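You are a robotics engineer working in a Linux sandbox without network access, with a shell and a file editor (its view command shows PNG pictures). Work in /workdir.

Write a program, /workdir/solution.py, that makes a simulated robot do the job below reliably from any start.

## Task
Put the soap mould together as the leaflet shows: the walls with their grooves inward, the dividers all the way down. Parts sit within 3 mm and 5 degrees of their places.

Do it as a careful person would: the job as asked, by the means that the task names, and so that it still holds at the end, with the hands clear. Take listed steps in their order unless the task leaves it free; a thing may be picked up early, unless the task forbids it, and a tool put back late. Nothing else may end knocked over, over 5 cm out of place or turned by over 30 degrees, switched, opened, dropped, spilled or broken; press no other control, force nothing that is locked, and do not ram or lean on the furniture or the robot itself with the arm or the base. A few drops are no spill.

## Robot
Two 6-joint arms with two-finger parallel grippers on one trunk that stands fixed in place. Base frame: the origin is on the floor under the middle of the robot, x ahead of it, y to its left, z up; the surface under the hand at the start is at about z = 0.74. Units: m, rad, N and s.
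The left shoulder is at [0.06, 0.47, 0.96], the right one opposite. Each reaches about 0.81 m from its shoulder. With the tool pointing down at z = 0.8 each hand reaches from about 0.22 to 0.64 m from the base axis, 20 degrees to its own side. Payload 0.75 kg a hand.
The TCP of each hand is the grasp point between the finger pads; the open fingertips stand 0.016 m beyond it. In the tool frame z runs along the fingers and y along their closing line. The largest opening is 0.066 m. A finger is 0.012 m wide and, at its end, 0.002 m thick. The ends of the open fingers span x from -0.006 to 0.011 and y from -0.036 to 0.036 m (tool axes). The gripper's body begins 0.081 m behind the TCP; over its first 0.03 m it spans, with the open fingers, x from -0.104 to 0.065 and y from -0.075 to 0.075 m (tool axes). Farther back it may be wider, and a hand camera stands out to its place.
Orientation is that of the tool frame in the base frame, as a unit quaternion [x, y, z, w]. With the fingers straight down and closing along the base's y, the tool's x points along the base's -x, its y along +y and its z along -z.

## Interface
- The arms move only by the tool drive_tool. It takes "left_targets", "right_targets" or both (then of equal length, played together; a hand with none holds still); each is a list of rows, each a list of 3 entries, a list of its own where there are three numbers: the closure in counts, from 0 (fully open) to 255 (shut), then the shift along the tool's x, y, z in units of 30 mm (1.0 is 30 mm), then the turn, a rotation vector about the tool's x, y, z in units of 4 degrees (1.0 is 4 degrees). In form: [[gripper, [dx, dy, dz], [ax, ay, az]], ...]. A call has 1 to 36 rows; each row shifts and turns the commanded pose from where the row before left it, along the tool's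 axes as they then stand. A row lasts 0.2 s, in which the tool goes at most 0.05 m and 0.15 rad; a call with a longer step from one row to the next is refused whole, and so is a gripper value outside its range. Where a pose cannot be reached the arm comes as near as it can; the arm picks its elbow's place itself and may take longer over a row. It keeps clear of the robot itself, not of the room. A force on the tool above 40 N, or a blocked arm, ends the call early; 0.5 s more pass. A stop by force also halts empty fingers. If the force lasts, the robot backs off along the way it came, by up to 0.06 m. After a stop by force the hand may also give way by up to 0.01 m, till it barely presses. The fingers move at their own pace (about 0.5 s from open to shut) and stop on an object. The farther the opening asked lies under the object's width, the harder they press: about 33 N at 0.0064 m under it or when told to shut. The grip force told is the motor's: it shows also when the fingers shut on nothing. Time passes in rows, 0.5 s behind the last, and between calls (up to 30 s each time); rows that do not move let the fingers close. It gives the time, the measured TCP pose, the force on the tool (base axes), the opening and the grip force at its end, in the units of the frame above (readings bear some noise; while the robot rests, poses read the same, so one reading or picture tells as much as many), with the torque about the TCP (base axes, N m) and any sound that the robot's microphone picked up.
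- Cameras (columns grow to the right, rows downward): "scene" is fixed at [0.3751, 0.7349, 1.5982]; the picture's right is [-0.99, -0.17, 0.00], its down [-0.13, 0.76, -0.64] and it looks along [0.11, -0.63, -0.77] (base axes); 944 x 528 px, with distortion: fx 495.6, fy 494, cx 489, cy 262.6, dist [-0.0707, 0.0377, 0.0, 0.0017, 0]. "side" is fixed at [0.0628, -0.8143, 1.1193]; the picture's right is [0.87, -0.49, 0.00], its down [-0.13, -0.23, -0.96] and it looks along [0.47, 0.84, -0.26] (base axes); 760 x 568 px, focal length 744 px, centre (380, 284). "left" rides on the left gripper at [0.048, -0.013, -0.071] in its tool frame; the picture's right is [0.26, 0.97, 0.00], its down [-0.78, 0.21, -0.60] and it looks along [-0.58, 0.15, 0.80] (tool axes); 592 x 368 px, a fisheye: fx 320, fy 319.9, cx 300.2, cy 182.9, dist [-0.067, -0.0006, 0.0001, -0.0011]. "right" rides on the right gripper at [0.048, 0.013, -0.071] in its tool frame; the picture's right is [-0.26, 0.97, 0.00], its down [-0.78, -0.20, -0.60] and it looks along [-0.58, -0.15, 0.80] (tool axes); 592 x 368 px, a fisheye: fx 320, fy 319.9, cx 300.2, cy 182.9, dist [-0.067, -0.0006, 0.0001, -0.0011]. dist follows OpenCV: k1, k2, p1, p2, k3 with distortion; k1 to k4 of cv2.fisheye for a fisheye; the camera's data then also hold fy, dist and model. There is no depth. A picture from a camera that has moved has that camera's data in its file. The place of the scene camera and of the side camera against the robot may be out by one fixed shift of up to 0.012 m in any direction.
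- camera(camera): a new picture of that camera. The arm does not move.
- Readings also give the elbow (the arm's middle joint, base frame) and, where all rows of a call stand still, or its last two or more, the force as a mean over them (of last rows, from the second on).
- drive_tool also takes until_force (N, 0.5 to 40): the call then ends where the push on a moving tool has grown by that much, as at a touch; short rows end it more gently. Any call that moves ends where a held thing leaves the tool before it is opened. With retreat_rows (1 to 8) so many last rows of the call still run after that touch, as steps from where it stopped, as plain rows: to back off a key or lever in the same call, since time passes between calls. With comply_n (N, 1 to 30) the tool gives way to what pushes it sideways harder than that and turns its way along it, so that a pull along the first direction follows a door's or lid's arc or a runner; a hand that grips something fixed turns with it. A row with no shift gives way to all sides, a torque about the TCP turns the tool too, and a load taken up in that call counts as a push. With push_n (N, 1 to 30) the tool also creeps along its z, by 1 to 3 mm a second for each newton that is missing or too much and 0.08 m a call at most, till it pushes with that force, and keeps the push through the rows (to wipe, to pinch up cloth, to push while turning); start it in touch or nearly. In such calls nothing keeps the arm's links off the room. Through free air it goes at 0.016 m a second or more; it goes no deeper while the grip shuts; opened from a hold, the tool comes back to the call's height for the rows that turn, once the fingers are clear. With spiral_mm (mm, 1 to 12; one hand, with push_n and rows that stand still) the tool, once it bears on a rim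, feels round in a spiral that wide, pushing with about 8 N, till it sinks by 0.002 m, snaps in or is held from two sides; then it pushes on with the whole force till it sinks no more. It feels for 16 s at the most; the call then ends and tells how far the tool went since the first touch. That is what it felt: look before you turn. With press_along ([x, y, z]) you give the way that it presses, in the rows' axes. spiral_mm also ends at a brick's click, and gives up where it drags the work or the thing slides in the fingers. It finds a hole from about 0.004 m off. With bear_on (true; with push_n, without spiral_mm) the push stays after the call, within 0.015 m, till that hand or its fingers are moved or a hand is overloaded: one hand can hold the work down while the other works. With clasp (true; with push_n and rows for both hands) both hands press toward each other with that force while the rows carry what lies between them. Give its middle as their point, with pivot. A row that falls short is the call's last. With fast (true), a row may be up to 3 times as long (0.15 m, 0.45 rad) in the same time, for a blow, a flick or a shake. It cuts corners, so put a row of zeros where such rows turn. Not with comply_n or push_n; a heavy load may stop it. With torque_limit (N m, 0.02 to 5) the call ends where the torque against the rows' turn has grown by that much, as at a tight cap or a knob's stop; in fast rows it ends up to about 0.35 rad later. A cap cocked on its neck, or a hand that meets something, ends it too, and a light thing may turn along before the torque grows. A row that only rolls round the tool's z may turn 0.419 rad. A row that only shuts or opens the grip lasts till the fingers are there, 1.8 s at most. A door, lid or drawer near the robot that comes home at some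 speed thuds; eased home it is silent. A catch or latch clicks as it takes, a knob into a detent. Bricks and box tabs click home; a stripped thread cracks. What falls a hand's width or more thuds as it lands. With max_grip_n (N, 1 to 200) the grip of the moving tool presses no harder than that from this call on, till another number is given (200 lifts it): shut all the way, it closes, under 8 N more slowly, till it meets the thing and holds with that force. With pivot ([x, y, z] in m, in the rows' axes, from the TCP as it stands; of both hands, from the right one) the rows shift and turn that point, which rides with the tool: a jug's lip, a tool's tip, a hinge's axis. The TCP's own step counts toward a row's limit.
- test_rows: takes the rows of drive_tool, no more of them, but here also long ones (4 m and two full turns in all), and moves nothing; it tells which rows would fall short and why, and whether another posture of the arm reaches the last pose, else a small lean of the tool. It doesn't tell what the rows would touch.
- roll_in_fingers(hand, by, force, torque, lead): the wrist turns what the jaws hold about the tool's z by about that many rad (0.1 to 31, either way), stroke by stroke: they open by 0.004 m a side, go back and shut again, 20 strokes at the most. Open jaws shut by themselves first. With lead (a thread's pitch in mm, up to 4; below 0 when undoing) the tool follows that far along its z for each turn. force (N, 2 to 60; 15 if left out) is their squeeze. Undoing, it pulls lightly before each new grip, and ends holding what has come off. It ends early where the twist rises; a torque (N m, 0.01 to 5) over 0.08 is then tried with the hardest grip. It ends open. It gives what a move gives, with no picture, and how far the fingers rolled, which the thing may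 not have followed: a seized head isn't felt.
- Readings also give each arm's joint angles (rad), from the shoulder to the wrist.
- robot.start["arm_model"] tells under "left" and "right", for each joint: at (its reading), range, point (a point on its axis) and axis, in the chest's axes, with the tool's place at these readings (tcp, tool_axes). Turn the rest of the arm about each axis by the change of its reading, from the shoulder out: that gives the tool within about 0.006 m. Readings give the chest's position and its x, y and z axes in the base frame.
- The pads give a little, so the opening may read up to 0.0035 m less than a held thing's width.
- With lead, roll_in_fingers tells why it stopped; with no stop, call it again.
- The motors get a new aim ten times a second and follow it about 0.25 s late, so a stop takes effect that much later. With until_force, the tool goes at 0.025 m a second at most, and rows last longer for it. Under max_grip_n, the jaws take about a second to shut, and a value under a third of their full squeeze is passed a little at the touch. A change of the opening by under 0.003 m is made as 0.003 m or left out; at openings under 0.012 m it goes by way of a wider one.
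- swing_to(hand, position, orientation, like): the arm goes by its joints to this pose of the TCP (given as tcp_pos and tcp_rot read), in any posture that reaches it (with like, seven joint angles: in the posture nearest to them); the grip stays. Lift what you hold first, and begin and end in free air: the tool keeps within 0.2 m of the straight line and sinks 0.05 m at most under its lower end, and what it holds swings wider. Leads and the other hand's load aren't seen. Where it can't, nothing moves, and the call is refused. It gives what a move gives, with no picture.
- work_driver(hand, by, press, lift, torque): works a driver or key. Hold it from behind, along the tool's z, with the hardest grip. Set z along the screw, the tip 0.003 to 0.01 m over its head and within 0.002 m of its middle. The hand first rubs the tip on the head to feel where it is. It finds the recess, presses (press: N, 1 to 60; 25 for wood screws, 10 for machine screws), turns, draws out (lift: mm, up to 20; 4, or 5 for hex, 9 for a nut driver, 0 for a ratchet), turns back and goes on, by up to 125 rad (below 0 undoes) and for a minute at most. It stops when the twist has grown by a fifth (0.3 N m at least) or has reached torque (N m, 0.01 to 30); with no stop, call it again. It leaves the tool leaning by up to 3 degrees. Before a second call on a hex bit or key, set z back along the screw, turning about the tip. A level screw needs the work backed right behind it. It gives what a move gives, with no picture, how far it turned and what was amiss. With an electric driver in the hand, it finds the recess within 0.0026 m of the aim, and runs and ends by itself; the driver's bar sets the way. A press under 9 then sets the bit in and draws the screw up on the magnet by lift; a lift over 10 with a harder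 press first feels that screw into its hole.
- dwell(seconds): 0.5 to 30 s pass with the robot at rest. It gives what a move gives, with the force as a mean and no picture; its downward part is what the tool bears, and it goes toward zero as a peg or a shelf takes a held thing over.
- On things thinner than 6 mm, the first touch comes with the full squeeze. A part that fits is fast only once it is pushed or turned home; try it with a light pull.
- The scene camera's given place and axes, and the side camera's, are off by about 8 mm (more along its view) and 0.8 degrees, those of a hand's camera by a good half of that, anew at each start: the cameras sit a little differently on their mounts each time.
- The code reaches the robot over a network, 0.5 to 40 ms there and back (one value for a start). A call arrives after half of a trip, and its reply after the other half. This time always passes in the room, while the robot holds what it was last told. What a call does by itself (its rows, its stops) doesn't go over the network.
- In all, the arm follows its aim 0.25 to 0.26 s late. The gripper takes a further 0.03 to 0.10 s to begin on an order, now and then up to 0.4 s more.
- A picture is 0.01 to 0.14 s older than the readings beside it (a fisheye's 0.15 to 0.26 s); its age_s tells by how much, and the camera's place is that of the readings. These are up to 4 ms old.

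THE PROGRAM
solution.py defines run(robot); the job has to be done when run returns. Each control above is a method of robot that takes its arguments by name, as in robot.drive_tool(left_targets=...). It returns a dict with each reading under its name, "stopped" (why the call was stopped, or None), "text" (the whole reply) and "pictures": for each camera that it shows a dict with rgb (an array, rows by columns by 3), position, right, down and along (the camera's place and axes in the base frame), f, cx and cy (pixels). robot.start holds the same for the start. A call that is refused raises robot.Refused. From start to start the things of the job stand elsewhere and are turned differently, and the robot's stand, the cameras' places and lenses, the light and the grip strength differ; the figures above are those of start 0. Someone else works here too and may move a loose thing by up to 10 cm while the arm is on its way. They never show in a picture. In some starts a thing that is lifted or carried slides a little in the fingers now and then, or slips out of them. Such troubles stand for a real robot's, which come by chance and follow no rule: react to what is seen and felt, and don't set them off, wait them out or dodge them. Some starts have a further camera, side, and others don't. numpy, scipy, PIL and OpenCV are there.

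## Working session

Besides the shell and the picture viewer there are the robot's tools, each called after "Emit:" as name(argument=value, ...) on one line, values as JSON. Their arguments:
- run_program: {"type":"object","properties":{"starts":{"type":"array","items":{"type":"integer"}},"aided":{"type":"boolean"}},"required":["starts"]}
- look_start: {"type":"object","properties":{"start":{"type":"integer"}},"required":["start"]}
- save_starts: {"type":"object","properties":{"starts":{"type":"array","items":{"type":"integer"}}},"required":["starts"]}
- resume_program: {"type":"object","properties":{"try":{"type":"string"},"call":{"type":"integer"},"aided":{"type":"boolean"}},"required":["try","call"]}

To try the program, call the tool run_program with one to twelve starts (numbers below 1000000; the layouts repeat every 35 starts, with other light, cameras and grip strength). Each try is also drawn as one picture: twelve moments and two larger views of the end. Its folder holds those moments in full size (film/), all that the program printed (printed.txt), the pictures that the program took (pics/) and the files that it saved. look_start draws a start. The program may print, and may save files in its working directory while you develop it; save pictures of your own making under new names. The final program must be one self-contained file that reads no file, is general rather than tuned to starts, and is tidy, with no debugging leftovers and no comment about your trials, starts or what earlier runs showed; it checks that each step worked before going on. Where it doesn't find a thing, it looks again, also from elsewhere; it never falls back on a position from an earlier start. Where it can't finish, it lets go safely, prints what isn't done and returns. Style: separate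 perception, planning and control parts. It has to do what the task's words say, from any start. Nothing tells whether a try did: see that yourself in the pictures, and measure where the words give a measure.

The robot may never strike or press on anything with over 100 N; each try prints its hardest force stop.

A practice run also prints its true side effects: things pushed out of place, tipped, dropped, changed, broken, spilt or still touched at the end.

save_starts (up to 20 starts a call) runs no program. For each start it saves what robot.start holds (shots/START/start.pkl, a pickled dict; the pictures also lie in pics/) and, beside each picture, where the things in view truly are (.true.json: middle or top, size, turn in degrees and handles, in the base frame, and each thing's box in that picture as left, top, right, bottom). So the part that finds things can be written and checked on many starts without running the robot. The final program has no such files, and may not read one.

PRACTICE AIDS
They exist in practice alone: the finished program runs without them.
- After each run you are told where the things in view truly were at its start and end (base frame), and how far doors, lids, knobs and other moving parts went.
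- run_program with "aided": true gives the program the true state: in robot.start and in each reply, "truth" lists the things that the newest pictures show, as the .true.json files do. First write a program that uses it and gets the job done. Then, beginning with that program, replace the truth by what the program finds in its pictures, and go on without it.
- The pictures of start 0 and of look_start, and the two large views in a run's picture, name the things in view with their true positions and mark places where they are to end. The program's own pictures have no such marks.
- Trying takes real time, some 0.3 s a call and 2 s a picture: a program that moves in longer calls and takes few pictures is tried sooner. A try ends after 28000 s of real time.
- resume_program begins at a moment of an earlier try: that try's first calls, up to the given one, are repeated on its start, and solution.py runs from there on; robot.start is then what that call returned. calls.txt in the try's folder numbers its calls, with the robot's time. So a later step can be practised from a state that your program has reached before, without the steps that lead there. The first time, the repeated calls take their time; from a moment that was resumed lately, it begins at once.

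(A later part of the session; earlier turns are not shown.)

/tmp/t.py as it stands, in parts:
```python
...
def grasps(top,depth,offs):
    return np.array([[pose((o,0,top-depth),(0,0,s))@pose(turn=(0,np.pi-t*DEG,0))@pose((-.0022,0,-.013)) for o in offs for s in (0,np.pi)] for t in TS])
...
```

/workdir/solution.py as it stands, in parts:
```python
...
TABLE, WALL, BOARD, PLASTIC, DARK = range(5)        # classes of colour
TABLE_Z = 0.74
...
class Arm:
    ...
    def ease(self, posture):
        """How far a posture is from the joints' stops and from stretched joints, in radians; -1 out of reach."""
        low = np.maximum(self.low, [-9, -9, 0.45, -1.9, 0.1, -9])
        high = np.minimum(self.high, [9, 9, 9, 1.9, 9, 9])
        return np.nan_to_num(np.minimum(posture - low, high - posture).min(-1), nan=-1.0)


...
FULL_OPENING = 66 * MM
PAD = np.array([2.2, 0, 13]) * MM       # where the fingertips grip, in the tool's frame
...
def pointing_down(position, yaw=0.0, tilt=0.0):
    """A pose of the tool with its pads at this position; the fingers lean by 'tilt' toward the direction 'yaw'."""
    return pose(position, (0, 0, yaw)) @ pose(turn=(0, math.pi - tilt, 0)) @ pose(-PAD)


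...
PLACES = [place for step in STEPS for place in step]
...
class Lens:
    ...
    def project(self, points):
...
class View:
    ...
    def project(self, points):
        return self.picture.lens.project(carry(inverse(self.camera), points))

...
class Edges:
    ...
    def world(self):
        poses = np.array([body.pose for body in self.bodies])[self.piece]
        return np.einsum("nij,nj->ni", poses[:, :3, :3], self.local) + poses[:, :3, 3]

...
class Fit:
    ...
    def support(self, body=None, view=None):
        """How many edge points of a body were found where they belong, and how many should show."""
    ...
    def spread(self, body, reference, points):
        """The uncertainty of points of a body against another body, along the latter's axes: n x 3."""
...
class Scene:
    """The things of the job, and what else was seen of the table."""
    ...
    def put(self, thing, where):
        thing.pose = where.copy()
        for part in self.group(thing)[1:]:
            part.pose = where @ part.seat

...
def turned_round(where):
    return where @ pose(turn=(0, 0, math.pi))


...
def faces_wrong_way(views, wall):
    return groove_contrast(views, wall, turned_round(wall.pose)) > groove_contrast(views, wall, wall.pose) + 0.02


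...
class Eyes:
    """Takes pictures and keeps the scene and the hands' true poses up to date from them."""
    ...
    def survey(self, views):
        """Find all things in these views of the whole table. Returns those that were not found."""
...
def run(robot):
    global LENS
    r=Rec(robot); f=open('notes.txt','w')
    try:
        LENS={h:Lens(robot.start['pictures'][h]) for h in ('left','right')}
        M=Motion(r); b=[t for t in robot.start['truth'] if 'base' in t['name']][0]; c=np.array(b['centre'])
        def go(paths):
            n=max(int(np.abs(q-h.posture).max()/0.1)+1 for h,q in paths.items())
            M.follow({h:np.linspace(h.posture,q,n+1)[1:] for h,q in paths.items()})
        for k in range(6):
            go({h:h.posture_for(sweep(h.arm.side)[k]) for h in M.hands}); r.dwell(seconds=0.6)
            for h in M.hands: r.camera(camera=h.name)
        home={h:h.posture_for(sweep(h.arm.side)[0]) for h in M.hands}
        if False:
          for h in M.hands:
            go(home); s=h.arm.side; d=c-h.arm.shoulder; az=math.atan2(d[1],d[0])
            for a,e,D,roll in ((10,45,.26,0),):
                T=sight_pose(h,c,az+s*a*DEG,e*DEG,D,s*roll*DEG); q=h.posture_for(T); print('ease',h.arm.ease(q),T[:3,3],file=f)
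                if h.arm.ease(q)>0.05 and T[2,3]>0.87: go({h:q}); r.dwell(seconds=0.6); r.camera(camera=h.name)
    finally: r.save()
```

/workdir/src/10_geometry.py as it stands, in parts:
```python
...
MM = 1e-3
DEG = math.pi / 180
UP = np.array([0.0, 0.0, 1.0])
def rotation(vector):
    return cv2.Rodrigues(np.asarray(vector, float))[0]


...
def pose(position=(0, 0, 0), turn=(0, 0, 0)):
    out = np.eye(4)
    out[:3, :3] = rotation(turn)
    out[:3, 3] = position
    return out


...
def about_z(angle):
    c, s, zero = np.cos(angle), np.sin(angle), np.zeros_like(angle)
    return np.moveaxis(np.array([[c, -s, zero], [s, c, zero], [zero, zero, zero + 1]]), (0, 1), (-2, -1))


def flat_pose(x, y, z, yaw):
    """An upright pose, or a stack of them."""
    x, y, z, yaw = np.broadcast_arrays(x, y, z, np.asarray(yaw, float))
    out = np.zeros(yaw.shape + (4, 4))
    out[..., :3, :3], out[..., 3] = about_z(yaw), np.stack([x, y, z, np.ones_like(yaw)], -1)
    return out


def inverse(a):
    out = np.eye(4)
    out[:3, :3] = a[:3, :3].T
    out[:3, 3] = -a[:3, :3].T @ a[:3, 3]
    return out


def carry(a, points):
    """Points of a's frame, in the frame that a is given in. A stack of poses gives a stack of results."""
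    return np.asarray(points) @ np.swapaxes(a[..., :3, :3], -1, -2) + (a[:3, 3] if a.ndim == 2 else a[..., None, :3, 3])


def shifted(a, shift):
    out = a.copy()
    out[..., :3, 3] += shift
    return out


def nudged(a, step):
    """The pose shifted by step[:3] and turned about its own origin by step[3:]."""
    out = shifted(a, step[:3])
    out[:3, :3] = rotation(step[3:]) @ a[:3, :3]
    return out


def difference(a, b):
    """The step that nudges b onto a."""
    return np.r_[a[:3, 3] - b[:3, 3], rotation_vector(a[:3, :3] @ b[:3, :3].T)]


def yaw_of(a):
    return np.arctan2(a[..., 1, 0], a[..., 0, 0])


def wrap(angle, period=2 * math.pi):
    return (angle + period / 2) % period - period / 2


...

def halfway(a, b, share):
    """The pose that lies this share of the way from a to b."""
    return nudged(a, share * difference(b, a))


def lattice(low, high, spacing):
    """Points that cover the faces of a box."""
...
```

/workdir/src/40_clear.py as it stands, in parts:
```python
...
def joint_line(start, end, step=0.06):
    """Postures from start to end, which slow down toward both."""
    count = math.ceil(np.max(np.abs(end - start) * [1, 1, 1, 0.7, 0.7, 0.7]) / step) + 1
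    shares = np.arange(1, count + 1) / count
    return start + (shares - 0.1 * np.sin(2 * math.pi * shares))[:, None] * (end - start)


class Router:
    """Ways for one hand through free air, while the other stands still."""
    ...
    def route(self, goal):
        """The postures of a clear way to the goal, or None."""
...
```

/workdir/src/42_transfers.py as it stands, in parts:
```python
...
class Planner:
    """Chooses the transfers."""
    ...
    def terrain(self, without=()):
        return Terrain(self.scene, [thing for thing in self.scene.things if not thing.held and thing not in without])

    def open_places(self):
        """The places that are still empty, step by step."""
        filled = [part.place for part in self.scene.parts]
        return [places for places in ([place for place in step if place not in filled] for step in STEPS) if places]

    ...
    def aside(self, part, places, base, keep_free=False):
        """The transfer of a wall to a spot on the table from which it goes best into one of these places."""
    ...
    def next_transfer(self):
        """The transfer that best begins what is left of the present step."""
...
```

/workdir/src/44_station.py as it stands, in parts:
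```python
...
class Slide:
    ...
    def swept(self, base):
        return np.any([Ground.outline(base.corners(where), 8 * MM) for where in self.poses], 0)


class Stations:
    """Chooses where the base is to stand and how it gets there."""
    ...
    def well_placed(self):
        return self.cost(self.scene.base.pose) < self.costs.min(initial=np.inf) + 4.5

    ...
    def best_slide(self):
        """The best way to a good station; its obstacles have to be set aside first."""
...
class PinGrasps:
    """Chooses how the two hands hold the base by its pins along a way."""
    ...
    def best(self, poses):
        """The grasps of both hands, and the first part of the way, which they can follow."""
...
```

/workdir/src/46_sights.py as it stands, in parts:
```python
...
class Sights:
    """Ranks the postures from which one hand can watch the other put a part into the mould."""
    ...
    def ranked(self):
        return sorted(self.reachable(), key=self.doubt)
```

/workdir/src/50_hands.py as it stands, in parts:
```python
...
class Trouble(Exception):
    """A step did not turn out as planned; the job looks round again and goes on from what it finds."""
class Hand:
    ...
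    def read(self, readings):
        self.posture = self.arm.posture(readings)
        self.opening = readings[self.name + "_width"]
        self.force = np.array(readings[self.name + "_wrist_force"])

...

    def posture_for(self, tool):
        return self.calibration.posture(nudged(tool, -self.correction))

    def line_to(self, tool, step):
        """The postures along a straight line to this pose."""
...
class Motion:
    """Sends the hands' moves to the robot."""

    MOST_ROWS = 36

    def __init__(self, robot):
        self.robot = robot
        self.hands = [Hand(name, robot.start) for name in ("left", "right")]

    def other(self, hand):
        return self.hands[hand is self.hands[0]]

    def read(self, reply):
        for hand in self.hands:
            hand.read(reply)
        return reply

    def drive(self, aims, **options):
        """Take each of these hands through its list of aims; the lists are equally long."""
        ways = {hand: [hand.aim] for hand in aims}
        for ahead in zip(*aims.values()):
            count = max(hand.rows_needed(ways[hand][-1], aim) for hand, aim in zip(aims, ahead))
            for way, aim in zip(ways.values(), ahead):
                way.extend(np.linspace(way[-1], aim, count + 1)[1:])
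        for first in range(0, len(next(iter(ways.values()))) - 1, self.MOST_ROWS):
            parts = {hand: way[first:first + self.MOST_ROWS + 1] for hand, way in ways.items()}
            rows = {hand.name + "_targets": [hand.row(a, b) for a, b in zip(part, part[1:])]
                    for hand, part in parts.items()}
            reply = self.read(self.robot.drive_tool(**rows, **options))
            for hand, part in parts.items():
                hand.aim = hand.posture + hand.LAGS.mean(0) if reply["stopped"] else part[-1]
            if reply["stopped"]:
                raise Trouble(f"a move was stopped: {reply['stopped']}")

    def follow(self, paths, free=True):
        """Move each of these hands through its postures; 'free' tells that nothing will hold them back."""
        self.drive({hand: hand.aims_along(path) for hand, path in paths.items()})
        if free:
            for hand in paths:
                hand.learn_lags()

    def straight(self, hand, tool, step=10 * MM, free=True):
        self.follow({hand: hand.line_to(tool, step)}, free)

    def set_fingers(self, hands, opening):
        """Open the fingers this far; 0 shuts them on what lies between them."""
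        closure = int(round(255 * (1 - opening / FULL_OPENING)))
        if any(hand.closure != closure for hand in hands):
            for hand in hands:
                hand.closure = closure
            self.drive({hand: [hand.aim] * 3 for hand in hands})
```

```bash
cd /workdir; python3 - <<'EOF'
s=open('src/50_hands.py').read()
s=s.replace('''        ways = {hand: [hand.aim] for hand in aims}
        for ahead in zip(*aims.values()):
''','''        ways = {hand: [hand.aim] for hand in aims}
        for k in range(max(map(len, aims.values())) + self.REST_ROWS):
            ahead = [some[min(k, len(some) - 1)] for some in aims.values()]
''').replace('''"""Take each of these hands through its list of aims; the lists are equally long."""''','''"""Take each of these hands through its list of aims, and let them come to rest."""''')
s=s.replace("    MOST_ROWS = 36\n","    MOST_ROWS, REST_ROWS = 36, 2\n")
s=s.replace("self.drive({hand: [hand.aim] * 3 for hand in hands})","self.drive({hand: [hand.aim] * 2 for hand in hands})")
s=s.replace('''    def set_fingers(''','''    def relax(self, hands):
        """Take back the aims to where the hands have got to, so that they press on nothing."""
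        self.drive({hand: list(np.linspace(hand.aim, hand.posture + hand.lags.mean(0), 4)[1:]) for hand in hands})

    def set_fingers(''')
open('src/50_hands.py','w').write(s)
EOF
cat > src/52_steps.py <<'EOF'
# ============================================================================
# Control: the single steps
# ============================================================================

class Steps:
    """Looking round, taking, setting down and sliding, each with its checks."""

    SWEEP = ((0.34, 0.36, 0, -25), (0.42, 0.46, -120, -25), (0.5, 0.44, -90, -25),      # x, y, yaw and tilt, for the left
             (0.5, 0.30, -60, -10), (0.5, 0.22, -60, 5), (0.26, 0.22, -30, -10))

    def __init__(self, robot):
        self.motion, self.scene = Motion(robot), Scene()
        self.hands = self.motion.hands
        self.eyes, self.planner = Eyes(robot, self.hands, self.scene), Planner(self.scene, self.hands)

    def try_travel(self, hand, posture):
        path = Router(hand, self.motion.other(hand), self.planner.terrain()).route(posture)
        if path is not None:
            hand.correction = np.zeros(6)
            self.motion.follow({hand: path})
        return path is not None

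    def park(self, hand):
        if np.abs(hand.posture - hand.home).max() > 0.1 and not self.try_travel(hand, hand.home):
            raise Trouble(f"the {hand.name} hand finds no way back")

    def travel(self, hand, tool):
        posture = hand.calibration.posture(tool)
        if np.isnan(posture).any() or not self.try_travel(hand, posture):
            raise Trouble(f"the {hand.name} hand finds no clear way")

    def rise(self, hand, height, free=True):
        """Go straight up, or as far as the arm gets."""
        for share in (1, 0.8, 0.6, 0.4):
            tool = shifted(hand.tool, share * height * UP)
            if hand.arm.ease(hand.posture_for(tool)) > -0.1:
                return self.motion.straight(hand, tool, free=free)

    def look_round(self):
        """Take both cameras over the table and find all things anew."""
        for hand in self.hands:
            self.park(hand)
        self.motion.set_fingers([hand for hand in self.hands if hand.load is None], FULL_OPENING)
        views = []
        for x, y, yaw, tilt in self.SWEEP:
            self.motion.follow({hand: joint_line(hand.posture, hand.calibration.posture(pointing_down(
                (x, hand.arm.side * y, 1.05), hand.arm.side * yaw * DEG, tilt * DEG)), 0.09) for hand in self.hands})
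            views += self.eyes.views(self.hands)
        self.motion.follow({hand: joint_line(hand.posture, hand.home, 0.09) for hand in self.hands})
        lost = self.eyes.survey(views)
        if lost:
            raise Trouble("not found: " + ", ".join(map(str, lost)))

    def close_in(self, targets, wanted):
        """Bring open hands down onto their grasps, which are given in the frame of the wanted thing."""
        hands = list(targets)
        for above in (22 * MM, 0, 0):
            goals = {hand: shifted(wanted.pose @ targets[hand], above * UP) for hand in hands}
            misses = [np.abs(difference(goals[hand], hand.tool)[:3] @ goals[hand][:3, :3]) for hand in hands]
            if np.max(misses) < 1.5 * MM:
                break
            self.motion.follow({hand: hand.line_to(goals[hand], 8 * MM) for hand in hands})
            self.eyes.look(hands, [wanted], (6, 3))

    def check_grip(self, hand, thickness):
        if not thickness - 3.7 * MM < hand.opening < thickness + 1.5 * MM or hand.opening < 1.2 * MM:
            raise Trouble(f"the {hand.name} hand's fingers are {hand.opening / MM:.1f} mm apart")

    def take(self, transfer):
        hand, part = transfer.hand, transfer.part
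        target = transfer.tipped @ transfer.grasp
        self.park(self.motion.other(hand))
        self.travel(hand, shifted(part.pose @ target, HOVER * UP))
        self.motion.set_fingers([hand], FULL_OPENING)
        fit = self.eyes.look([hand], [part])
        if part.shape.colour == WALL and faces_wrong_way(fit.views, part):
            part.pose = turned_round(part.pose)
            raise Trouble(f"the {part} faces the other way")
        self.motion.set_fingers([hand], transfer.opening)
        self.close_in({hand: target}, part)
        seen = inverse(part.pose @ transfer.tipped) @ hand.tool
        self.motion.set_fingers([hand], 0)
        self.check_grip(hand, part.shape.thickness)
        hand.load, part.carrier = part, hand
        part.seat = inverse(shifted(transfer.grasp, (seen - transfer.grasp)[:3, 3] * [1, 0, 1]))
        self.rise(hand, HOVER, free=False)
        self.check_grip(hand, part.shape.thickness)

    def let_go(self, hand, carrier=None, seat=None):
        part = hand.load
        part.pose = hand.tool @ part.seat
        self.motion.set_fingers([hand], GRASPS[part.shape].opening)
        hand.load, part.carrier, part.seat = None, carrier, seat
        self.rise(hand, 60 * MM)
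        self.motion.set_fingers([hand], FULL_OPENING)

    def set_down(self, transfer):
        hand, part = transfer.hand, transfer.part
        self.travel(hand, shifted(transfer.goal, HOVER * UP) @ inverse(part.seat))
        for above, step in ((12 * MM, 10 * MM), (-3 * MM, 3 * MM)):
            self.motion.straight(hand, shifted(transfer.goal, above * UP) @ inverse(part.seat), step, free=above > 0)
        self.check_grip(hand, part.shape.thickness)
        self.let_go(hand)
        self.eyes.look([hand], [part])

    def slide_base(self, grasps, way):
        """Pinch two pins of the base and draw it along the way."""
        base = self.scene.base
        for hand in self.hands:
            self.park(hand)
        for hand, grasp in grasps.items():
            self.travel(hand, shifted(base.pose @ grasp, HOVER * UP))
        self.motion.set_fingers(self.hands, FULL_OPENING)
        self.eyes.look(self.hands, [base])
        self.motion.set_fingers(self.hands, PinGrasps.OPENING)
        self.close_in(grasps, base)
        self.motion.set_fingers(self.hands, 0)
        for hand in self.hands:
            self.check_grip(hand, 8 * MM)
        grips = {hand: inverse(base.pose) @ hand.tool for hand in self.hands}
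        lead = {hand: np.zeros(3) for hand in self.hands}
        for poses in np.array_split(way[1:], math.ceil(len(way) / 7)) + [way[-1:]]:
            paths = {hand: hand.posture_for(shifted(poses @ grip, lead[hand])) for hand, grip in grips.items()}
            if any(np.isnan(path).any() for path in paths.values()):
                break
            self.motion.follow(paths, free=False)
            for hand, grip in grips.items():
                self.check_grip(hand, 8 * MM)
                lead[hand] = np.clip(lead[hand] + 0.8 * (poses[-1] @ grip - hand.tool)[:3, 3], -15 * MM, 15 * MM) * [1, 1, 0]
        self.scene.put(base, self.base_between(grips))
        self.motion.relax(self.hands)
        self.motion.set_fingers(self.hands, PinGrasps.OPENING)
        self.motion.follow({hand: hand.line_to(shifted(hand.tool, HOVER / 2 * UP), 10 * MM) for hand in self.hands})
        self.motion.set_fingers(self.hands, FULL_OPENING)
        self.eyes.look(self.hands, [base])

    @staticmethod
    def base_between(grips):
        """The pose of the base, from the two hands that hold it."""
        on_base = np.array([carry(grip, PAD) for grip in grips.values()])
        in_room = np.array([carry(hand.tool, PAD) for hand in grips])
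        yaw = np.subtract(*(math.atan2(*(pair[0] - pair[1])[1::-1]) for pair in (in_room, on_base)))
        x, y, _ = in_room.mean(0) - about_z(yaw) @ on_base.mean(0)
        return flat_pose(x, y, TABLE_Z, yaw)
EOF
cat > src/54_insert.py <<'EOF'
# ============================================================================
# Control: putting a part into the mould
# ============================================================================

class Insertion:
    """One hand lowers a part into its place while the other hand's camera watches."""

    def __init__(self, steps, transfer):
        self.steps, self.transfer = steps, transfer
        self.motion, self.eyes, self.base = steps.motion, steps.eyes, steps.scene.base
        self.hand, self.part, self.entry = transfer.hand, transfer.part, transfer.place.entry
        self.watcher = steps.motion.other(self.hand)

    @property
    def seat(self):
        return self.base.pose @ self.transfer.goal

    def misses(self):
        """How far the part's two lower ends lie from their seats: along the part, across it and upward."""
        ends = self.part.shape.bounds * [1, 0, 0]
        return carry(inverse(self.seat) @ self.part.pose, ends) - ends

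    def tool_at(self, height):
        return shifted(self.seat, height * UP) @ inverse(self.part.seat)

    def look(self, reaches=(6, 3)):
        self.steps.check_grip(self.hand, self.part.shape.thickness)
        self.eyes.look([self.watcher, self.hand], [self.part, self.base], reaches)
        return self.misses()

    def post_watcher(self):
        self.motion.set_fingers([self.watcher], FULL_OPENING)
        for posture in Sights(self.steps.planner, self.eyes, self.watcher, self.transfer).ranked()[:6]:
            if self.steps.try_travel(self.watcher, posture):
                return
        raise Trouble(f"the {self.watcher.name} hand finds nowhere to watch from")

    def line_up(self):
        """Bring the part to just above where it engages."""
        for gap in (9, 3, 3, 3):
            self.motion.straight(self.hand, self.tool_at(self.entry + gap * MM), 4 * MM)
            misses = np.abs(self.look())
            if gap == 3 and (misses[:, :2] < [0.6 * MM, 1.0 * MM]).all():
                break

    def lower(self, height, step):
        self.motion.straight(self.hand, self.tool_at(height), step, free=False)
        return self.look()[:, 2]

    def run(self):
        self.steps.travel(self.hand, self.tool_at(self.entry + 25 * MM))
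        self.post_watcher()
        self.look((20, 10, 5, 3))
        for _ in range(4):
            self.line_up()
            if self.lower(self.entry - 7 * MM, 2 * MM).max() < self.entry - 3 * MM:
                break
        else:
            raise Trouble(f"the {self.part} does not go in")
        if self.lower(-3 * MM, 4 * MM).max() > 1.5 * MM:
            self.lower(-7 * MM, 4 * MM)
        self.motion.relax([self.hand])
        self.part.place = self.transfer.place
        self.steps.let_go(self.hand, self.base, self.transfer.goal)
        self.eyes.look([self.watcher, self.hand], [self.part, self.base], (6, 3))
EOF
cat > src/60_job.py <<'EOF'
# ============================================================================
# The job
# ============================================================================

class Job:
    """Puts the mould together, looking round anew whenever a step has not turned out as planned."""

    def __init__(self, robot):
        self.steps = Steps(robot)
        self.scene, self.planner = self.steps.scene, self.steps.planner

    def carry_out(self, transfer):
        self.steps.take(transfer)
        if transfer.place is None:
            self.steps.set_down(transfer)
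        else:
            Insertion(self.steps, transfer).run()

    def bring_base_near(self):
        for _ in range(10):
            stations = Stations(self.planner)
            if stations.well_placed():
                return
            slide = stations.best_slide()
            if slide.obstacles:
                self.carry_out(min((self.planner.aside(
                    wall, [place for place in PLACES if place.shape is wall.shape], slide.poses[-1],
                    slide.swept(self.scene.base)) for wall in slide.obstacles), key=lambda transfer: transfer.cost))
            else:
                self.steps.slide_base(*PinGrasps(self.planner).best(slide.poses))
        raise Trouble("the base does not come within reach")

    def run(self):
        self.steps.look_round()
        self.bring_base_near()
        while self.planner.open_places():
            self.carry_out(self.planner.next_transfer())
        for hand in self.steps.hands:
            self.steps.park(hand)


def run(robot):
    Job(robot).run()
EOF
python3 - <<'EOF'
s=open('/workdir/src/10_geometry.py').read()
s=s.replace('''    out[:3, :3] = rotation(step[3:]) @ a[:3, :3]
''','''    out[..., :3, :3] = rotation(step[3:]) @ a[..., :3, :3]
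''').replace("\n\n\n\n\ndef halfway","\n\n\ndef halfway")
open('/workdir/src/10_geometry.py','w').write(s)
s=open('/workdir/src/50_hands.py').read()
s=s.replace('''    def posture_for(self, tool):
        return self.calibration.posture(nudged(tool, -self.correction))''','''    def posture_for(self, tool):
        return self.calibration.posture(nudged(tool, -self.correction))''')
open('/workdir/src/50_hands.py','w').write(s)
EOF
cat > dev/hook.py <<'EOF'


# ---- development harness ----
import pickle as _pickle, traceback as _tb, time as _time, os as _os
np.set_printoptions(precision=2, suppress=True, linewidth=200)
_F=[None]; _R=[None]; _N=[0]
def note(*a): print('[%d]'%(len(_R[0].log)-1),*a,file=_F[0],flush=True)
class Rec:
    def __init__(s, robot):
        s.r=robot; s.log=[('start',{},robot.start)]; s.Refused=robot.Refused; s.start=robot.start
    def __getattr__(s,n):
        def f(**k):
            o=getattr(s.r,n)(**k); s.log.append((n,k,o))
            if o.get('stopped'): note('STOPPED',o['stopped'])
            for l in o['text'].split('\n'):
                if 'sound' in l.lower() or 'hear' in l.lower(): note('SOUND',l[:200])
            return o
        return f
    def save(s): _pickle.dump(s.log,open('log.pkl','wb'))
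def _draw(view,edges,scale=1.5):
    im=cv2.resize(view.picture.rgb.astype(np.uint8),None,fx=scale,fy=scale,interpolation=cv2.INTER_CUBIC)
    b=cv2.resize(view.picture.blind,im.shape[1::-1])>0; im[b]=im[b]//4*3+np.array([0,0,40],np.uint8)
    if edges is not None and len(edges):
        miss,sure=edges.misses(1.0); uv=view.project(edges.world())
        for p,m,s in zip(uv,miss,sure):
            cv2.circle(im,tuple(np.rint(((p+.5)*scale-.5)*16).astype(int)),14,(0,0,255) if s>.4 and abs(m)<1.2 else (255,0,255),-1,cv2.LINE_AA,4)
    return im
def _wrap(cls,name,before=None,after=None):
    f=getattr(cls,name)
    def g(self,*a,**k):
        if before: before(self,*a,**k)
        r=f(self,*a,**k)
        if after: after(self,r,*a,**k)
        return r
    setattr(cls,name,g)
_LAST=[None]
_wrap(Fit,'solve',after=lambda s,r,*a,**k:_LAST.__setitem__(0,s))
_look0=Eyes.look
def _look(self,hands,wanted,*a,**k):
    try: return _look0(self,hands,wanted,*a,**k)
    finally:
        f=_LAST[0]; n=len(_R[0].log)-1
        cv2.imwrite('look%03d.jpg'%n,np.hstack([_draw(v,e) for v,e in zip(f.views,f.edges)])[:,:,::-1],[cv2.IMWRITE_JPEG_QUALITY,92])
        note('  look',' '.join('%s %d/%d'%(str(t)[:5],*f.support(t)) for t in wanted),'corr',' '.join('%s%s'%(h.name[0],np.round(h.correction[:3]*1000,1)) for h in hands))
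Eyes.look=_look
def _desc(t): return '%s %s %s c%.1f off%.0f tilt%.0f lean%.0f'%(t.hand.name,t.part,PLACES.index(t.place) if t.place else 'ASIDE %s'%t.goal[:2,3],t.cost,carry(t.grasp,PAD)[0]*1000,math.asin(t.grasp[0,2])/DEG,math.asin(t.tipped[2,1])/DEG)
_wrap(Steps,'take',before=lambda s,t:note('TAKE',_desc(t)),after=lambda s,r,t:note('  taken w%.1f'%(t.hand.opening*1000),'grip',(inverse(t.part.seat)-t.grasp)[:3,3]*1000))
_wrap(Steps,'slide_base',before=lambda s,g,w:note('SLIDE',w[0][:2,3],'%.0f'%(yaw_of(w[0])/DEG),'->',w[-1][:2,3],'%.0f'%(yaw_of(w[-1])/DEG)),after=lambda s,r,g,w:note('  slid, off by',(s.scene.base.pose-w[-1])[:2,3]*1000,'%.1f'%(wrap(yaw_of(s.scene.base.pose)-yaw_of(w[-1]))/DEG)))
_wrap(Steps,'close_in',after=lambda s,r,T,w:note('  closed in',*[difference(w.pose@g,h.tool)[:3]@(w.pose@g)[:3,:3]*1000 for h,g in T.items()]))
_wrap(Steps,'look_round',before=lambda s:note('LOOK ROUND'))
def _il(s,r,*a):
    g=difference(inverse(s.part.seat),s.transfer.grasp); f=_LAST[0]; sp=f.spread(s.part,s.base,s.part.shape.bounds*[1,0,0]).max(0)
    note('    miss x%.1f y%.1f,%.1f z%.1f,%.1f'%(r[0,0]*1000,*(r[:,1]*1000),*((r[:,2]-s.entry)*1000)),'roll%.1f'%(math.asin((inverse(s.seat)@s.part.pose)[2,1])/DEG),'grip',np.round(g[:3]*1000,1),np.round(g[3:]/DEG,1),'sd',sp*1000,'F',np.round(s.hand.force))
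_wrap(Insertion,'look',after=_il)
_wrap(Insertion,'run',after=lambda s,r:note('  PLACED',np.round(s.misses()*1000,1).tolist()))
_run0=run
def run(robot):
    _R[0]=r=Rec(robot); _F[0]=open('notes.txt','w'); t0=_time.time()
    try: _run0(r)
    except Exception as e: note('EXC',_tb.format_exc()); print('EXC',repr(e))
    finally:
        note('real %.0f s, cpu %.0f s'%(_time.time()-t0,_time.process_time())); r.save()
EOF
cat > dev/build.sh <<'EOF'
#!/bin/bash
# build.sh [extra files]: joins the sources into solution.py
cd /workdir; python3 - "$@" <<'PY'
import glob,sys
parts=[open(f).read().strip('\n') for f in sorted(glob.glob('src/*.py'))+sys.argv[1:]]
open('solution.py','w').write('\n\n\n'.join(parts)+'\n')
PY
python3 -c "import solution" && wc -l solution.py
EOF
chmod +x dev/build.sh; dev/build.sh dev/hook.py
```

```text
2129 solution.py
```

Emit:
run_program(starts=[0], aided=true)

```text
start 0: the program ran to its end; ended at 38 s after 27 calls; force stops 0; side effects: none; picture: runs/010_start0/film.png
truly, at the start (base frame, m): soap mould base middle [0.484, -0.012, 0.765], turned -165.0 degrees; long side wall middle [0.509, 0.175, 0.762], turned 6.0 degrees; short end wall middle [0.433, 0.435, 0.762], turned 17.0 degrees; long side wall middle [0.543, 0.262, 0.762], turned -11.0 degrees; short end wall middle [0.45, 0.352, 0.762], turned 17.0 degrees; long divider middle [0.482, -0.247, 0.768], turned 27.0 degrees; short divider middle [0.503, -0.288, 0.777], turned 27.0 degrees; short divider middle [0.524, -0.329, 0.777], turned 27.0 degrees; short divider middle [0.545, -0.37, 0.777], turned 27.0 degrees; divider rack middle [0.513, -0.308, 0.754], turned -63.0 degrees
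truly, at the end (base frame, m): soap mould base middle [0.484, -0.012, 0.765], turned -165.0 degrees; long side wall middle [0.509, 0.175, 0.762], turned 6.0 degrees; short end wall middle [0.433, 0.435, 0.762], turned 17.0 degrees; long side wall middle [0.543, 0.262, 0.762], turned -11.0 degrees; short end wall middle [0.45, 0.352, 0.762], turned 17.0 degrees; long divider middle [0.482, -0.247, 0.768], turned 27.0 degrees; short divider middle [0.503, -0.288, 0.777], turned 27.0 degrees; short divider middle [0.524, -0.329, 0.777], turned 27.0 degrees; short divider middle [0.545, -0.37, 0.777], turned 27.0 degrees; divider rack middle [0.513, -0.308, 0.754], turned -63.0 degrees
EXC Trouble('the base cannot be slid within reach')
```

```bash
cd /workdir && ls && wc -l src/* && ls dev runs
```

```text
dev
pics
runs
shots
solution.py
src
start0
v
   10 src/00_head.py
   98 src/10_geometry.py
  141 src/20_parts.py
  103 src/22_arm.py
   22 src/24_mould.py
  111 src/30_pictures.py
  294 src/32_fitting.py
   79 src/33_calibration.py
   76 src/34_finding.py
  154 src/35_scene.py
  128 src/36_eyes.py
   96 src/40_clear.py
  129 src/42_transfers.py
  146 src/44_station.py
   59 src/46_sights.py
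  136 src/50_hands.py
  144 src/52_steps.py
   65 src/54_insert.py
   43 src/60_job.py
 2034 total
dev:
a1.py
build.sh
col.py
e1.py
e2.py
e3.py
f1.py
g1.py
g2.py
g3.py
hook.py
kin0.py
lens0.py
mont.py
p1.py
p2.py
plot.py
pre.py
rec.py
s1.py
s2.py
s3.py
s4.py
s5.py
s6.py
s7.py
shapes_param.py
t1.py
x1.py
x2.py
x3.py
x4.py
x5.py
x6.py
x7.py
xbase.py
xmove.py
z.py

runs:
004_start0
005_start0
006_start0
009_start70
009_start71
009_start72
009_start73
009_start74
009_start75
009_start76
009_start77
009_start78
009_start79
009_start80
009_start81
010_start0
```

```bash
cd /workdir && cat src/00_head.py src/10_geometry.py src/20_parts.py src/22_arm.py src/24_mould.py
```

```text
import copy
import itertools
import math

import cv2
import numpy as np
from scipy import ndimage, optimize
from scipy.spatial import cKDTree
from scipy.spatial.transform import Rotation

# ============================================================================
# Geometry: poses are 4 x 4 matrices, lengths in metres, angles in radians
# ============================================================================

MM = 1e-3
DEG = math.pi / 180
UP = np.array([0.0, 0.0, 1.0])


def rotation(vector):
    return cv2.Rodrigues(np.asarray(vector, float))[0]


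def rotation_vector(matrix):
    return Rotation.from_matrix(matrix).as_rotvec()


def pose(position=(0, 0, 0), turn=(0, 0, 0)):
    out = np.eye(4)
    out[:3, :3] = rotation(turn)
    out[:3, 3] = position
    return out


def about_y(angle):
    c, s, zero = np.cos(angle), np.sin(angle), np.zeros_like(angle)
    return np.moveaxis(np.array([[c, zero, s], [zero, zero + 1, zero], [-s, zero, c]]), (0, 1), (-2, -1))


def about_z(angle):
    c, s, zero = np.cos(angle), np.sin(angle), np.zeros_like(angle)
    return np.moveaxis(np.array([[c, -s, zero], [s, c, zero], [zero, zero, zero + 1]]), (0, 1), (-2, -1))


def flat_pose(x, y, z, yaw):
    """An upright pose, or a stack of them."""
    x, y, z, yaw = np.broadcast_arrays(x, y, z, np.asarray(yaw, float))
    out = np.zeros(yaw.shape + (4, 4))
    out[..., :3, :3], out[..., 3] = about_z(yaw), np.stack([x, y, z, np.ones_like(yaw)], -1)
    return out


def inverse(a):
    out = np.eye(4)
    out[:3, :3] = a[:3, :3].T
    out[:3, 3] = -a[:3, :3].T @ a[:3, 3]
    return out


def carry(a, points):
    """Points of a's frame, in the frame that a is given in. A stack of poses gives a stack of results."""
    return np.asarray(points) @ np.swapaxes(a[..., :3, :3], -1, -2) + (a[:3, 3] if a.ndim == 2 else a[..., None, :3, 3])


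def shifted(a, shift):
    out = a.copy()
    out[..., :3, 3] += shift
    return out


def nudged(a, step):
    """The pose shifted by step[:3] and turned about its own origin by step[3:]."""
    out = shifted(a, step[:3])
    out[..., :3, :3] = rotation(step[3:]) @ a[..., :3, :3]
    return out


def difference(a, b):
    """The step that nudges b onto a."""
    return np.r_[a[:3, 3] - b[:3, 3], rotation_vector(a[:3, :3] @ b[:3, :3].T)]


def yaw_of(a):
    return np.arctan2(a[..., 1, 0], a[..., 0, 0])


def wrap(angle, period=2 * math.pi):
    return (angle + period / 2) % period - period / 2


def unit(v):
    return v / np.maximum(np.linalg.norm(v, axis=-1, keepdims=True), 1e-12)


def skew(v):
    return np.array([[0, -v[2], v[1]], [v[2], 0, -v[0]], [-v[1], v[0], 0]])


def halfway(a, b, share):
    """The pose that lies this share of the way from a to b."""
    return nudged(a, share * difference(b, a))


def lattice(low, high, spacing):
    """Points that cover the faces of a box."""
    axes = [np.linspace(a, b, max(2, math.ceil((b - a) / spacing) + 1)) for a, b in zip(low, high)]
    points = np.stack(np.meshgrid(*axes), -1).reshape(-1, 3)
    return points[((points == low) | (points == high)).any(1)]
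# ============================================================================
# Models: the parts. A part's frame has its origin in the middle of its foot,
# x along its length and z up; a wall's grooves open toward its -y.
# ============================================================================

TABLE, WALL, BOARD, PLASTIC, DARK = range(5)        # classes of colour
TABLE_Z = 0.74
BASE_TOP = 27.7 * MM
PIN_X, PIN_Y, PIN_TOP = 92 * MM, 91.3 * MM, 50 * MM
SIDE_Y, END_X, CELL = 88.3 * MM, 125.5 * MM, 60 * MM     # where walls and dividers stand on the base
RACK_X, RACK_FLOOR = np.array([-69, -23, 23, 69]) * MM, 6 * MM


class Shape:
    """A solid, given in millimetres: boxes that block the view, and points along its edges."""

    SPACING = 2.0

    def __init__(self, name, colour):
        self.name, self.colour = name, colour
        self.boxes, self.samples, self.labels = [], [], []

    def box(self, low, high):
        self.boxes.append((low, high))

    def line(self, a, b, face_a, face_b):
        """An edge between two faces, which are given by their normals."""
        a, b = np.array(a, float), np.array(b, float)
        length = np.linalg.norm(b - a)
        count, number = max(1, round(length / self.SPACING)), len(self.labels)
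        for share in (np.arange(count) + 0.5) / count:
            self.samples.append((a + share * (b - a), (b - a) / length, face_a, face_b))
            self.labels.append((number, count, length / count, 0))

    def hole(self, centre, radius, count=12):
        """The rim of a hole in a top face."""
        for angle in np.arange(count) * 2 * math.pi / count:
            out = np.array([math.cos(angle), math.sin(angle), 0])
            self.samples.append((centre + radius * out, np.cross(UP, out), UP, -out))
            self.labels.append((len(self.labels), count, 2 * math.pi * radius / count, 1))

    def prism(self, outline, low, high, axes=(0, 1, 2)):
        """The edges of an anticlockwise outline that is drawn out along the last of the axes."""
        def point(u, v, w):
            out = np.zeros(3)
            out[list(axes)] = u, v, w
            return out

        outline = np.array(outline, float)
        outward = [point(v, -u, 0) for u, v in unit(np.roll(outline, -1, 0) - outline)]
        for i in range(len(outline)):
            a, b = outline[i - 1], outline[i]
            self.line(point(*a, low), point(*b, low), point(0, 0, -1), outward[i - 1])
            self.line(point(*a, high), point(*b, high), point(0, 0, 1), outward[i - 1])
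            self.line(point(*b, low), point(*b, high), outward[i - 1], outward[i])

    def finished(self):
        self.boxes = np.array(self.boxes, float) * MM
        self.bounds = np.array([self.boxes[:, 0].min(0), self.boxes[:, 1].max(0)])
        self.length, self.thickness, self.height = self.bounds[1] - self.bounds[0]
        points, self.tangents, self.normal_a, self.normal_b = np.array(self.samples, float).reshape(-1, 4, 3).swapaxes(0, 1)
        edge, self.edge_size, lengths, self.rim = np.array(self.labels).reshape(-1, 4).T
        self.points, self.lengths, self.edge = points * MM, lengths * MM, edge.astype(int)
        return self


def wall_shape(name, length, thickness, grooves, holes=()):
    shape, a, b, height = Shape(name, WALL), length / 2, thickness / 2, 44.8
    outline, start = [(-a, -b)], -a
    for x, width, depth in grooves:
        left, right = x - width / 2, x + width / 2
        outline += [(left, -b), (left, depth - b), (right, depth - b), (right, -b)]
        shape.box((start, -b, 0), (left, b, height))
        start = right
    shape.box((start, -b, 0), (a, b, height))
    shape.box((-a, depth - b, 0), (a, b, height))
    shape.notches = np.array([(x, depth / 2 - b, height) for x, width, _ in grooves if width < 10]) * MM
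    shape.prism(outline + [(a, -b), (a, b), (-a, b)], 0, height)
    for x in holes:
        shape.hole(np.array([x, (PIN_Y - SIDE_Y) / MM, height]), 4.45)
    return shape.finished()


def base_shape():
    shape, a, b, top = Shape("base", BOARD), 154.9, 107.7, BASE_TOP / MM
    shape.prism([(-a, -b), (a, -b), (a, b), (-a, b)], 0, top)
    shape.box((-a, -b, 0), (a, b, top))
    for x, y in itertools.product((-PIN_X / MM, PIN_X / MM), (-PIN_Y / MM, PIN_Y / MM)):
        shape.box((x - 4, y - 4, top), (x + 4, y + 4, PIN_TOP / MM))
    return shape.finished()


def long_divider_shape():
    shape, a, height, slot, depth = Shape("long divider", PLASTIC), 121.85, 44.5, 2.9, 23.2
    outline, start = [(-a, 0), (a, 0), (a, height)], a
    for x in (CELL / MM, 0, -CELL / MM):
        outline += [(x + slot, height), (x + slot, height - depth), (x - slot, height - depth), (x - slot, height)]
        shape.box((x + slot, -2, 0), (start, 2, height))
        start = x - slot
    shape.box((-a, -2, 0), (start, 2, height))
    shape.box((-a, -2, 0), (a, 2, height - depth))
    shape.prism(outline + [(-a, height)], -2, 2, (0, 2, 1))
    return shape.finished()


def short_divider_shape():
    shape, a, height, slot, depth = Shape("short divider", PLASTIC), 82.5, 44.5, 2.95, 23.3
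    tab_foot, tab_top, top = 38.4, 28.5, 61.5
    half = [(slot, depth), (slot, 0), (a, 0), (a, height), (tab_foot, height), (tab_top, top)]
    shape.prism(half + [(-x, z) for x, z in half[::-1]], -2, 2, (0, 2, 1))
    shape.box((-a, -2, 0), (-slot, 2, height))
    shape.box((slot, -2, 0), (a, 2, height))
    for x, z in ((tab_top, top), ((tab_top + tab_foot) / 2, (top + height) / 2)):
        shape.box((-x, -2, depth), (x, 2, z))
    return shape.finished()


def rack_shape():
    shape, a, b, rail, floor, top = Shape("rack", BOARD), 87, 52, 13.6, RACK_FLOOR / MM, 28
    shape.box((-a, -b, 0), (a, b, floor))
    cuts = [-a] + [x / MM + k * 2.8 for x in RACK_X for k in (-1, 1)] + [a]
    for k in (-1, 1):
        near, far = sorted((k * b, k * (b - rail)))
        for start, end in zip(cuts[::2], cuts[1::2]):
            shape.box((start, near, 0), (end, far, top))
            shape.line((start, near, top), (end, near, top), UP, (0, -1, 0))
            shape.line((start, far, top), (end, far, top), UP, (0, 1, 0))
        shape.line((-a, k * b, 0), (a, k * b, 0), -UP, (0, k, 0))
        shape.line((k * a, -b, 0), (k * a, b, 0), -UP, (k, 0, 0))
        shape.line((k * a, rail - b, floor), (k * a, b - rail, floor), UP, (k, 0, 0))
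        for j in (-1, 1):
            shape.line((j * a, near, top), (j * a, far, top), UP, (j, 0, 0))
            shape.line((j * a, k * b, 0), (j * a, k * b, top), (j, 0, 0), (0, k, 0))
    return shape.finished()


BASE, RACK = base_shape(), rack_shape()
LONG_DIVIDER, SHORT_DIVIDER = long_divider_shape(), short_divider_shape()
END_WALL = wall_shape("end wall", 165, 15, [(0, 5.8, 5)])
SIDE_WALL = wall_shape("side wall", 292, 22, holes=(-PIN_X / MM, PIN_X / MM), grooves=[
    (x / MM, 16.8 if abs(x) == END_X else 5.8, 6) for x in (-END_X, -CELL, 0, CELL, END_X)])
# ============================================================================
# Models: the arms
# ============================================================================

class Arm:
    """Kinematics of one arm: waist, shoulder, elbow, forearm roll, wrist pitch and tool roll.

    All methods take stacks of postures or poses as well as single ones."""

    JOINTS = [0, 1, 3, 4, 5, 6]         # their places among the readings

    def __init__(self, name, start):
        model = start["arm_model"][name]
        at, points = np.array(model["at"]), np.array(model["point"])
        self.name = name
        self.side = 1 if name == "left" else -1
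        sense = np.sign(model["axis"][0][2])
        self.sense = np.array([sense, 1, 1, sense, 1, sense])
        self.low, self.high = np.array(model["range"])[self.JOINTS].T
        self.shoulder = points[1] + start["chest position"]
        self.upper = (points[3] - points[1]) @ about_z(sense * at[0]) @ about_y(at[1])
        self.forearm = np.linalg.norm(points[5] - points[3])
        self.hand = np.linalg.norm(model["tcp"] - points[5])

    def posture(self, readings):
        return np.array(readings[self.name + "_joint angles"])[self.JOINTS] * self.sense

    def links(self, posture):
        """The elbow, the wrist and the tool's pose."""
        q = np.moveaxis(np.asarray(posture, float), -1, 0)
        upper = about_z(q[0]) @ about_y(q[1])
        fore = upper @ about_y(q[2])
        elbow = self.shoulder + upper @ self.upper
        wrist = elbow + self.forearm * fore[..., 2]
        tool = np.zeros(q.shape[1:] + (4, 4))
        tool[..., :3, :3] = fore @ about_z(q[3]) @ about_y(q[4]) @ about_z(q[5])
        tool[..., :3, 3] = wrist + self.hand * tool[..., :3, 2]
        tool[..., 3, 3] = 1
        return elbow, wrist, tool

    def tool(self, posture):
        return self.links(posture)[2]

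    def solve(self, tool):
        """The elbow-up posture for a pose of the tool; not a number where it is out of reach."""
        x, y, z = np.moveaxis(tool[..., :3, 3] - self.hand * tool[..., :3, 2] - self.shoulder, -1, 0)
        out, upper, kink = np.hypot(x, y), np.linalg.norm(self.upper), math.atan2(self.upper[0], self.upper[2])
        cosine = (out ** 2 + z ** 2 - upper ** 2 - self.forearm ** 2) / (2 * upper * self.forearm)
        bend = np.arccos(np.where(np.abs(cosine) < 1, cosine, np.nan))
        waist, elbow = np.arctan2(y, x), bend + kink
        shoulder = np.arctan2(out, z) - kink - np.arctan2(self.forearm * np.sin(bend), upper + self.forearm * cosine)
        rest = np.swapaxes(about_z(waist) @ about_y(shoulder + elbow), -1, -2) @ tool[..., :3, :3]
        return np.stack([waist, shoulder, elbow, np.arctan2(rest[..., 1, 2], rest[..., 0, 2]),
                         np.arccos(np.clip(rest[..., 2, 2], -1, 1)), np.arctan2(rest[..., 2, 1], -rest[..., 2, 0])], -1)

    def ease(self, posture):
        """How far a posture is from the joints' stops and from stretched joints, in radians; -1 out of reach."""
        low = np.maximum(self.low, [-9, -9, 0.45, -1.9, 0.1, -9])
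        high = np.minimum(self.high, [9, 9, 9, 1.9, 9, 9])
        return np.nan_to_num(np.minimum(posture - low, high - posture).min(-1), nan=-1.0)


PLATFORM_X, PLATFORM_Z = 0.16, 0.82     # front and top of the plate that carries the arms
FULL_OPENING = 66 * MM
PAD = np.array([2.2, 0, 13]) * MM       # where the fingertips grip, in the tool's frame
BLADE = np.array([                      # the two convex pieces of a finger; y counts outward from the tip's inner face
    (7.2, 0, 16), (-2.8, 0, 16), (7.2, 3.2, 16), (-2.8, 3.2, 16),
    (23, 5, -42), (22, 25, -42), (-40, 5, -50), (-40, 25, -50)]) * MM
KNUCKLE = np.array([(x, y, z) for x, z in ((19, -37), (27, -42), (29, -53), (18, -62), (-40, -50), (-40, -62))
                    for y in (5, 30)]) * MM
GRIPPER_BOXES = np.array([              # rail, camera, mount and wrist, in the tool's frame
    [(-45, -75, -112), (25, 75, -72)], [(25, -30, -102), (66, 30, -78)],
    [(-106, -30, -150), (-40, 30, -95)], [(-38, -38, -225), (38, 38, -112)]]) * MM


def between(points, count):
    """Points on the lines between any two of these."""
    first, second = np.triu_indices(len(points), 1)
    shares = np.linspace(0, 1, count)[:, None, None]
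    return (points[first] * shares + points[second] * (1 - shares)).reshape(-1, 3)


def fingers(points, opening):
    """The points of both fingers in the tool's frame."""
    return [(points + [0, opening / 2, 0]) * [1, side, 1] for side in (-1, 1)]


def pointing_down(position, yaw=0.0, tilt=0.0):
    """A pose of the tool with its pads at this position; the fingers lean by 'tilt' toward the direction 'yaw'."""
    return pose(position, (0, 0, yaw)) @ pose(turn=(0, math.pi - tilt, 0)) @ pose(-PAD)


def link_points(start, end, radius):
    """Points on a tube round a link."""
    along = unit(end - start)
    across = unit(np.cross(along, UP + [0.01, 0, 0]))
    ring = [math.cos(a) * across + math.sin(a) * np.cross(along, across) for a in np.arange(8) * math.pi / 4]
    return (np.linspace(start, end, 10)[:, None] + radius * np.array(ring)).reshape(-1, 3)


FINGER_POINTS = np.r_[np.linspace(np.linspace(BLADE[[0, 2]], BLADE[[4, 5]], 9),
                                  np.linspace(BLADE[[1, 3]], BLADE[[6, 7]], 9), 4).reshape(-1, 3), KNUCKLE]
GRIPPER_POINTS = [lattice(low, high, 30 * MM) for low, high in GRIPPER_BOXES]
# ============================================================================
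# Models: the finished mould, in the leaflet's order
# ============================================================================

class Place:
    """Where a part belongs on the base. 'entry' is how far above its seat it starts to engage."""

    def __init__(self, shape, x, y, yaw, entry):
        self.shape, self.entry = shape, entry
        turns = (0,) if shape.colour == WALL else (0, math.pi)
        self.seats = np.array([flat_pose(x, y, BASE_TOP, yaw + turn) for turn in turns])


STEPS = [
    [Place(SIDE_WALL, 0, SIDE_Y, 0, PIN_TOP - BASE_TOP), Place(SIDE_WALL, 0, -SIDE_Y, math.pi, PIN_TOP - BASE_TOP)],
    [Place(END_WALL, k * END_X, 0, -k * math.pi / 2, SIDE_WALL.height) for k in (1, -1)],
    [Place(LONG_DIVIDER, 0, 0, 0, END_WALL.height)],
    [Place(SHORT_DIVIDER, k * CELL, 0, math.pi / 2, SIDE_WALL.height) for k in (1, 0, -1)]]
PLACES = [place for step in STEPS for place in step]
PINS = np.array([(i * PIN_X, j * PIN_Y, PIN_TOP) for i in (-1, 1) for j in (-1, 1)])
RACK_SEATS = [(SHORT_DIVIDER if k else LONG_DIVIDER, flat_pose(x, 0, RACK_FLOOR, math.pi / 2))
              for k, x in enumerate(RACK_X)]
```

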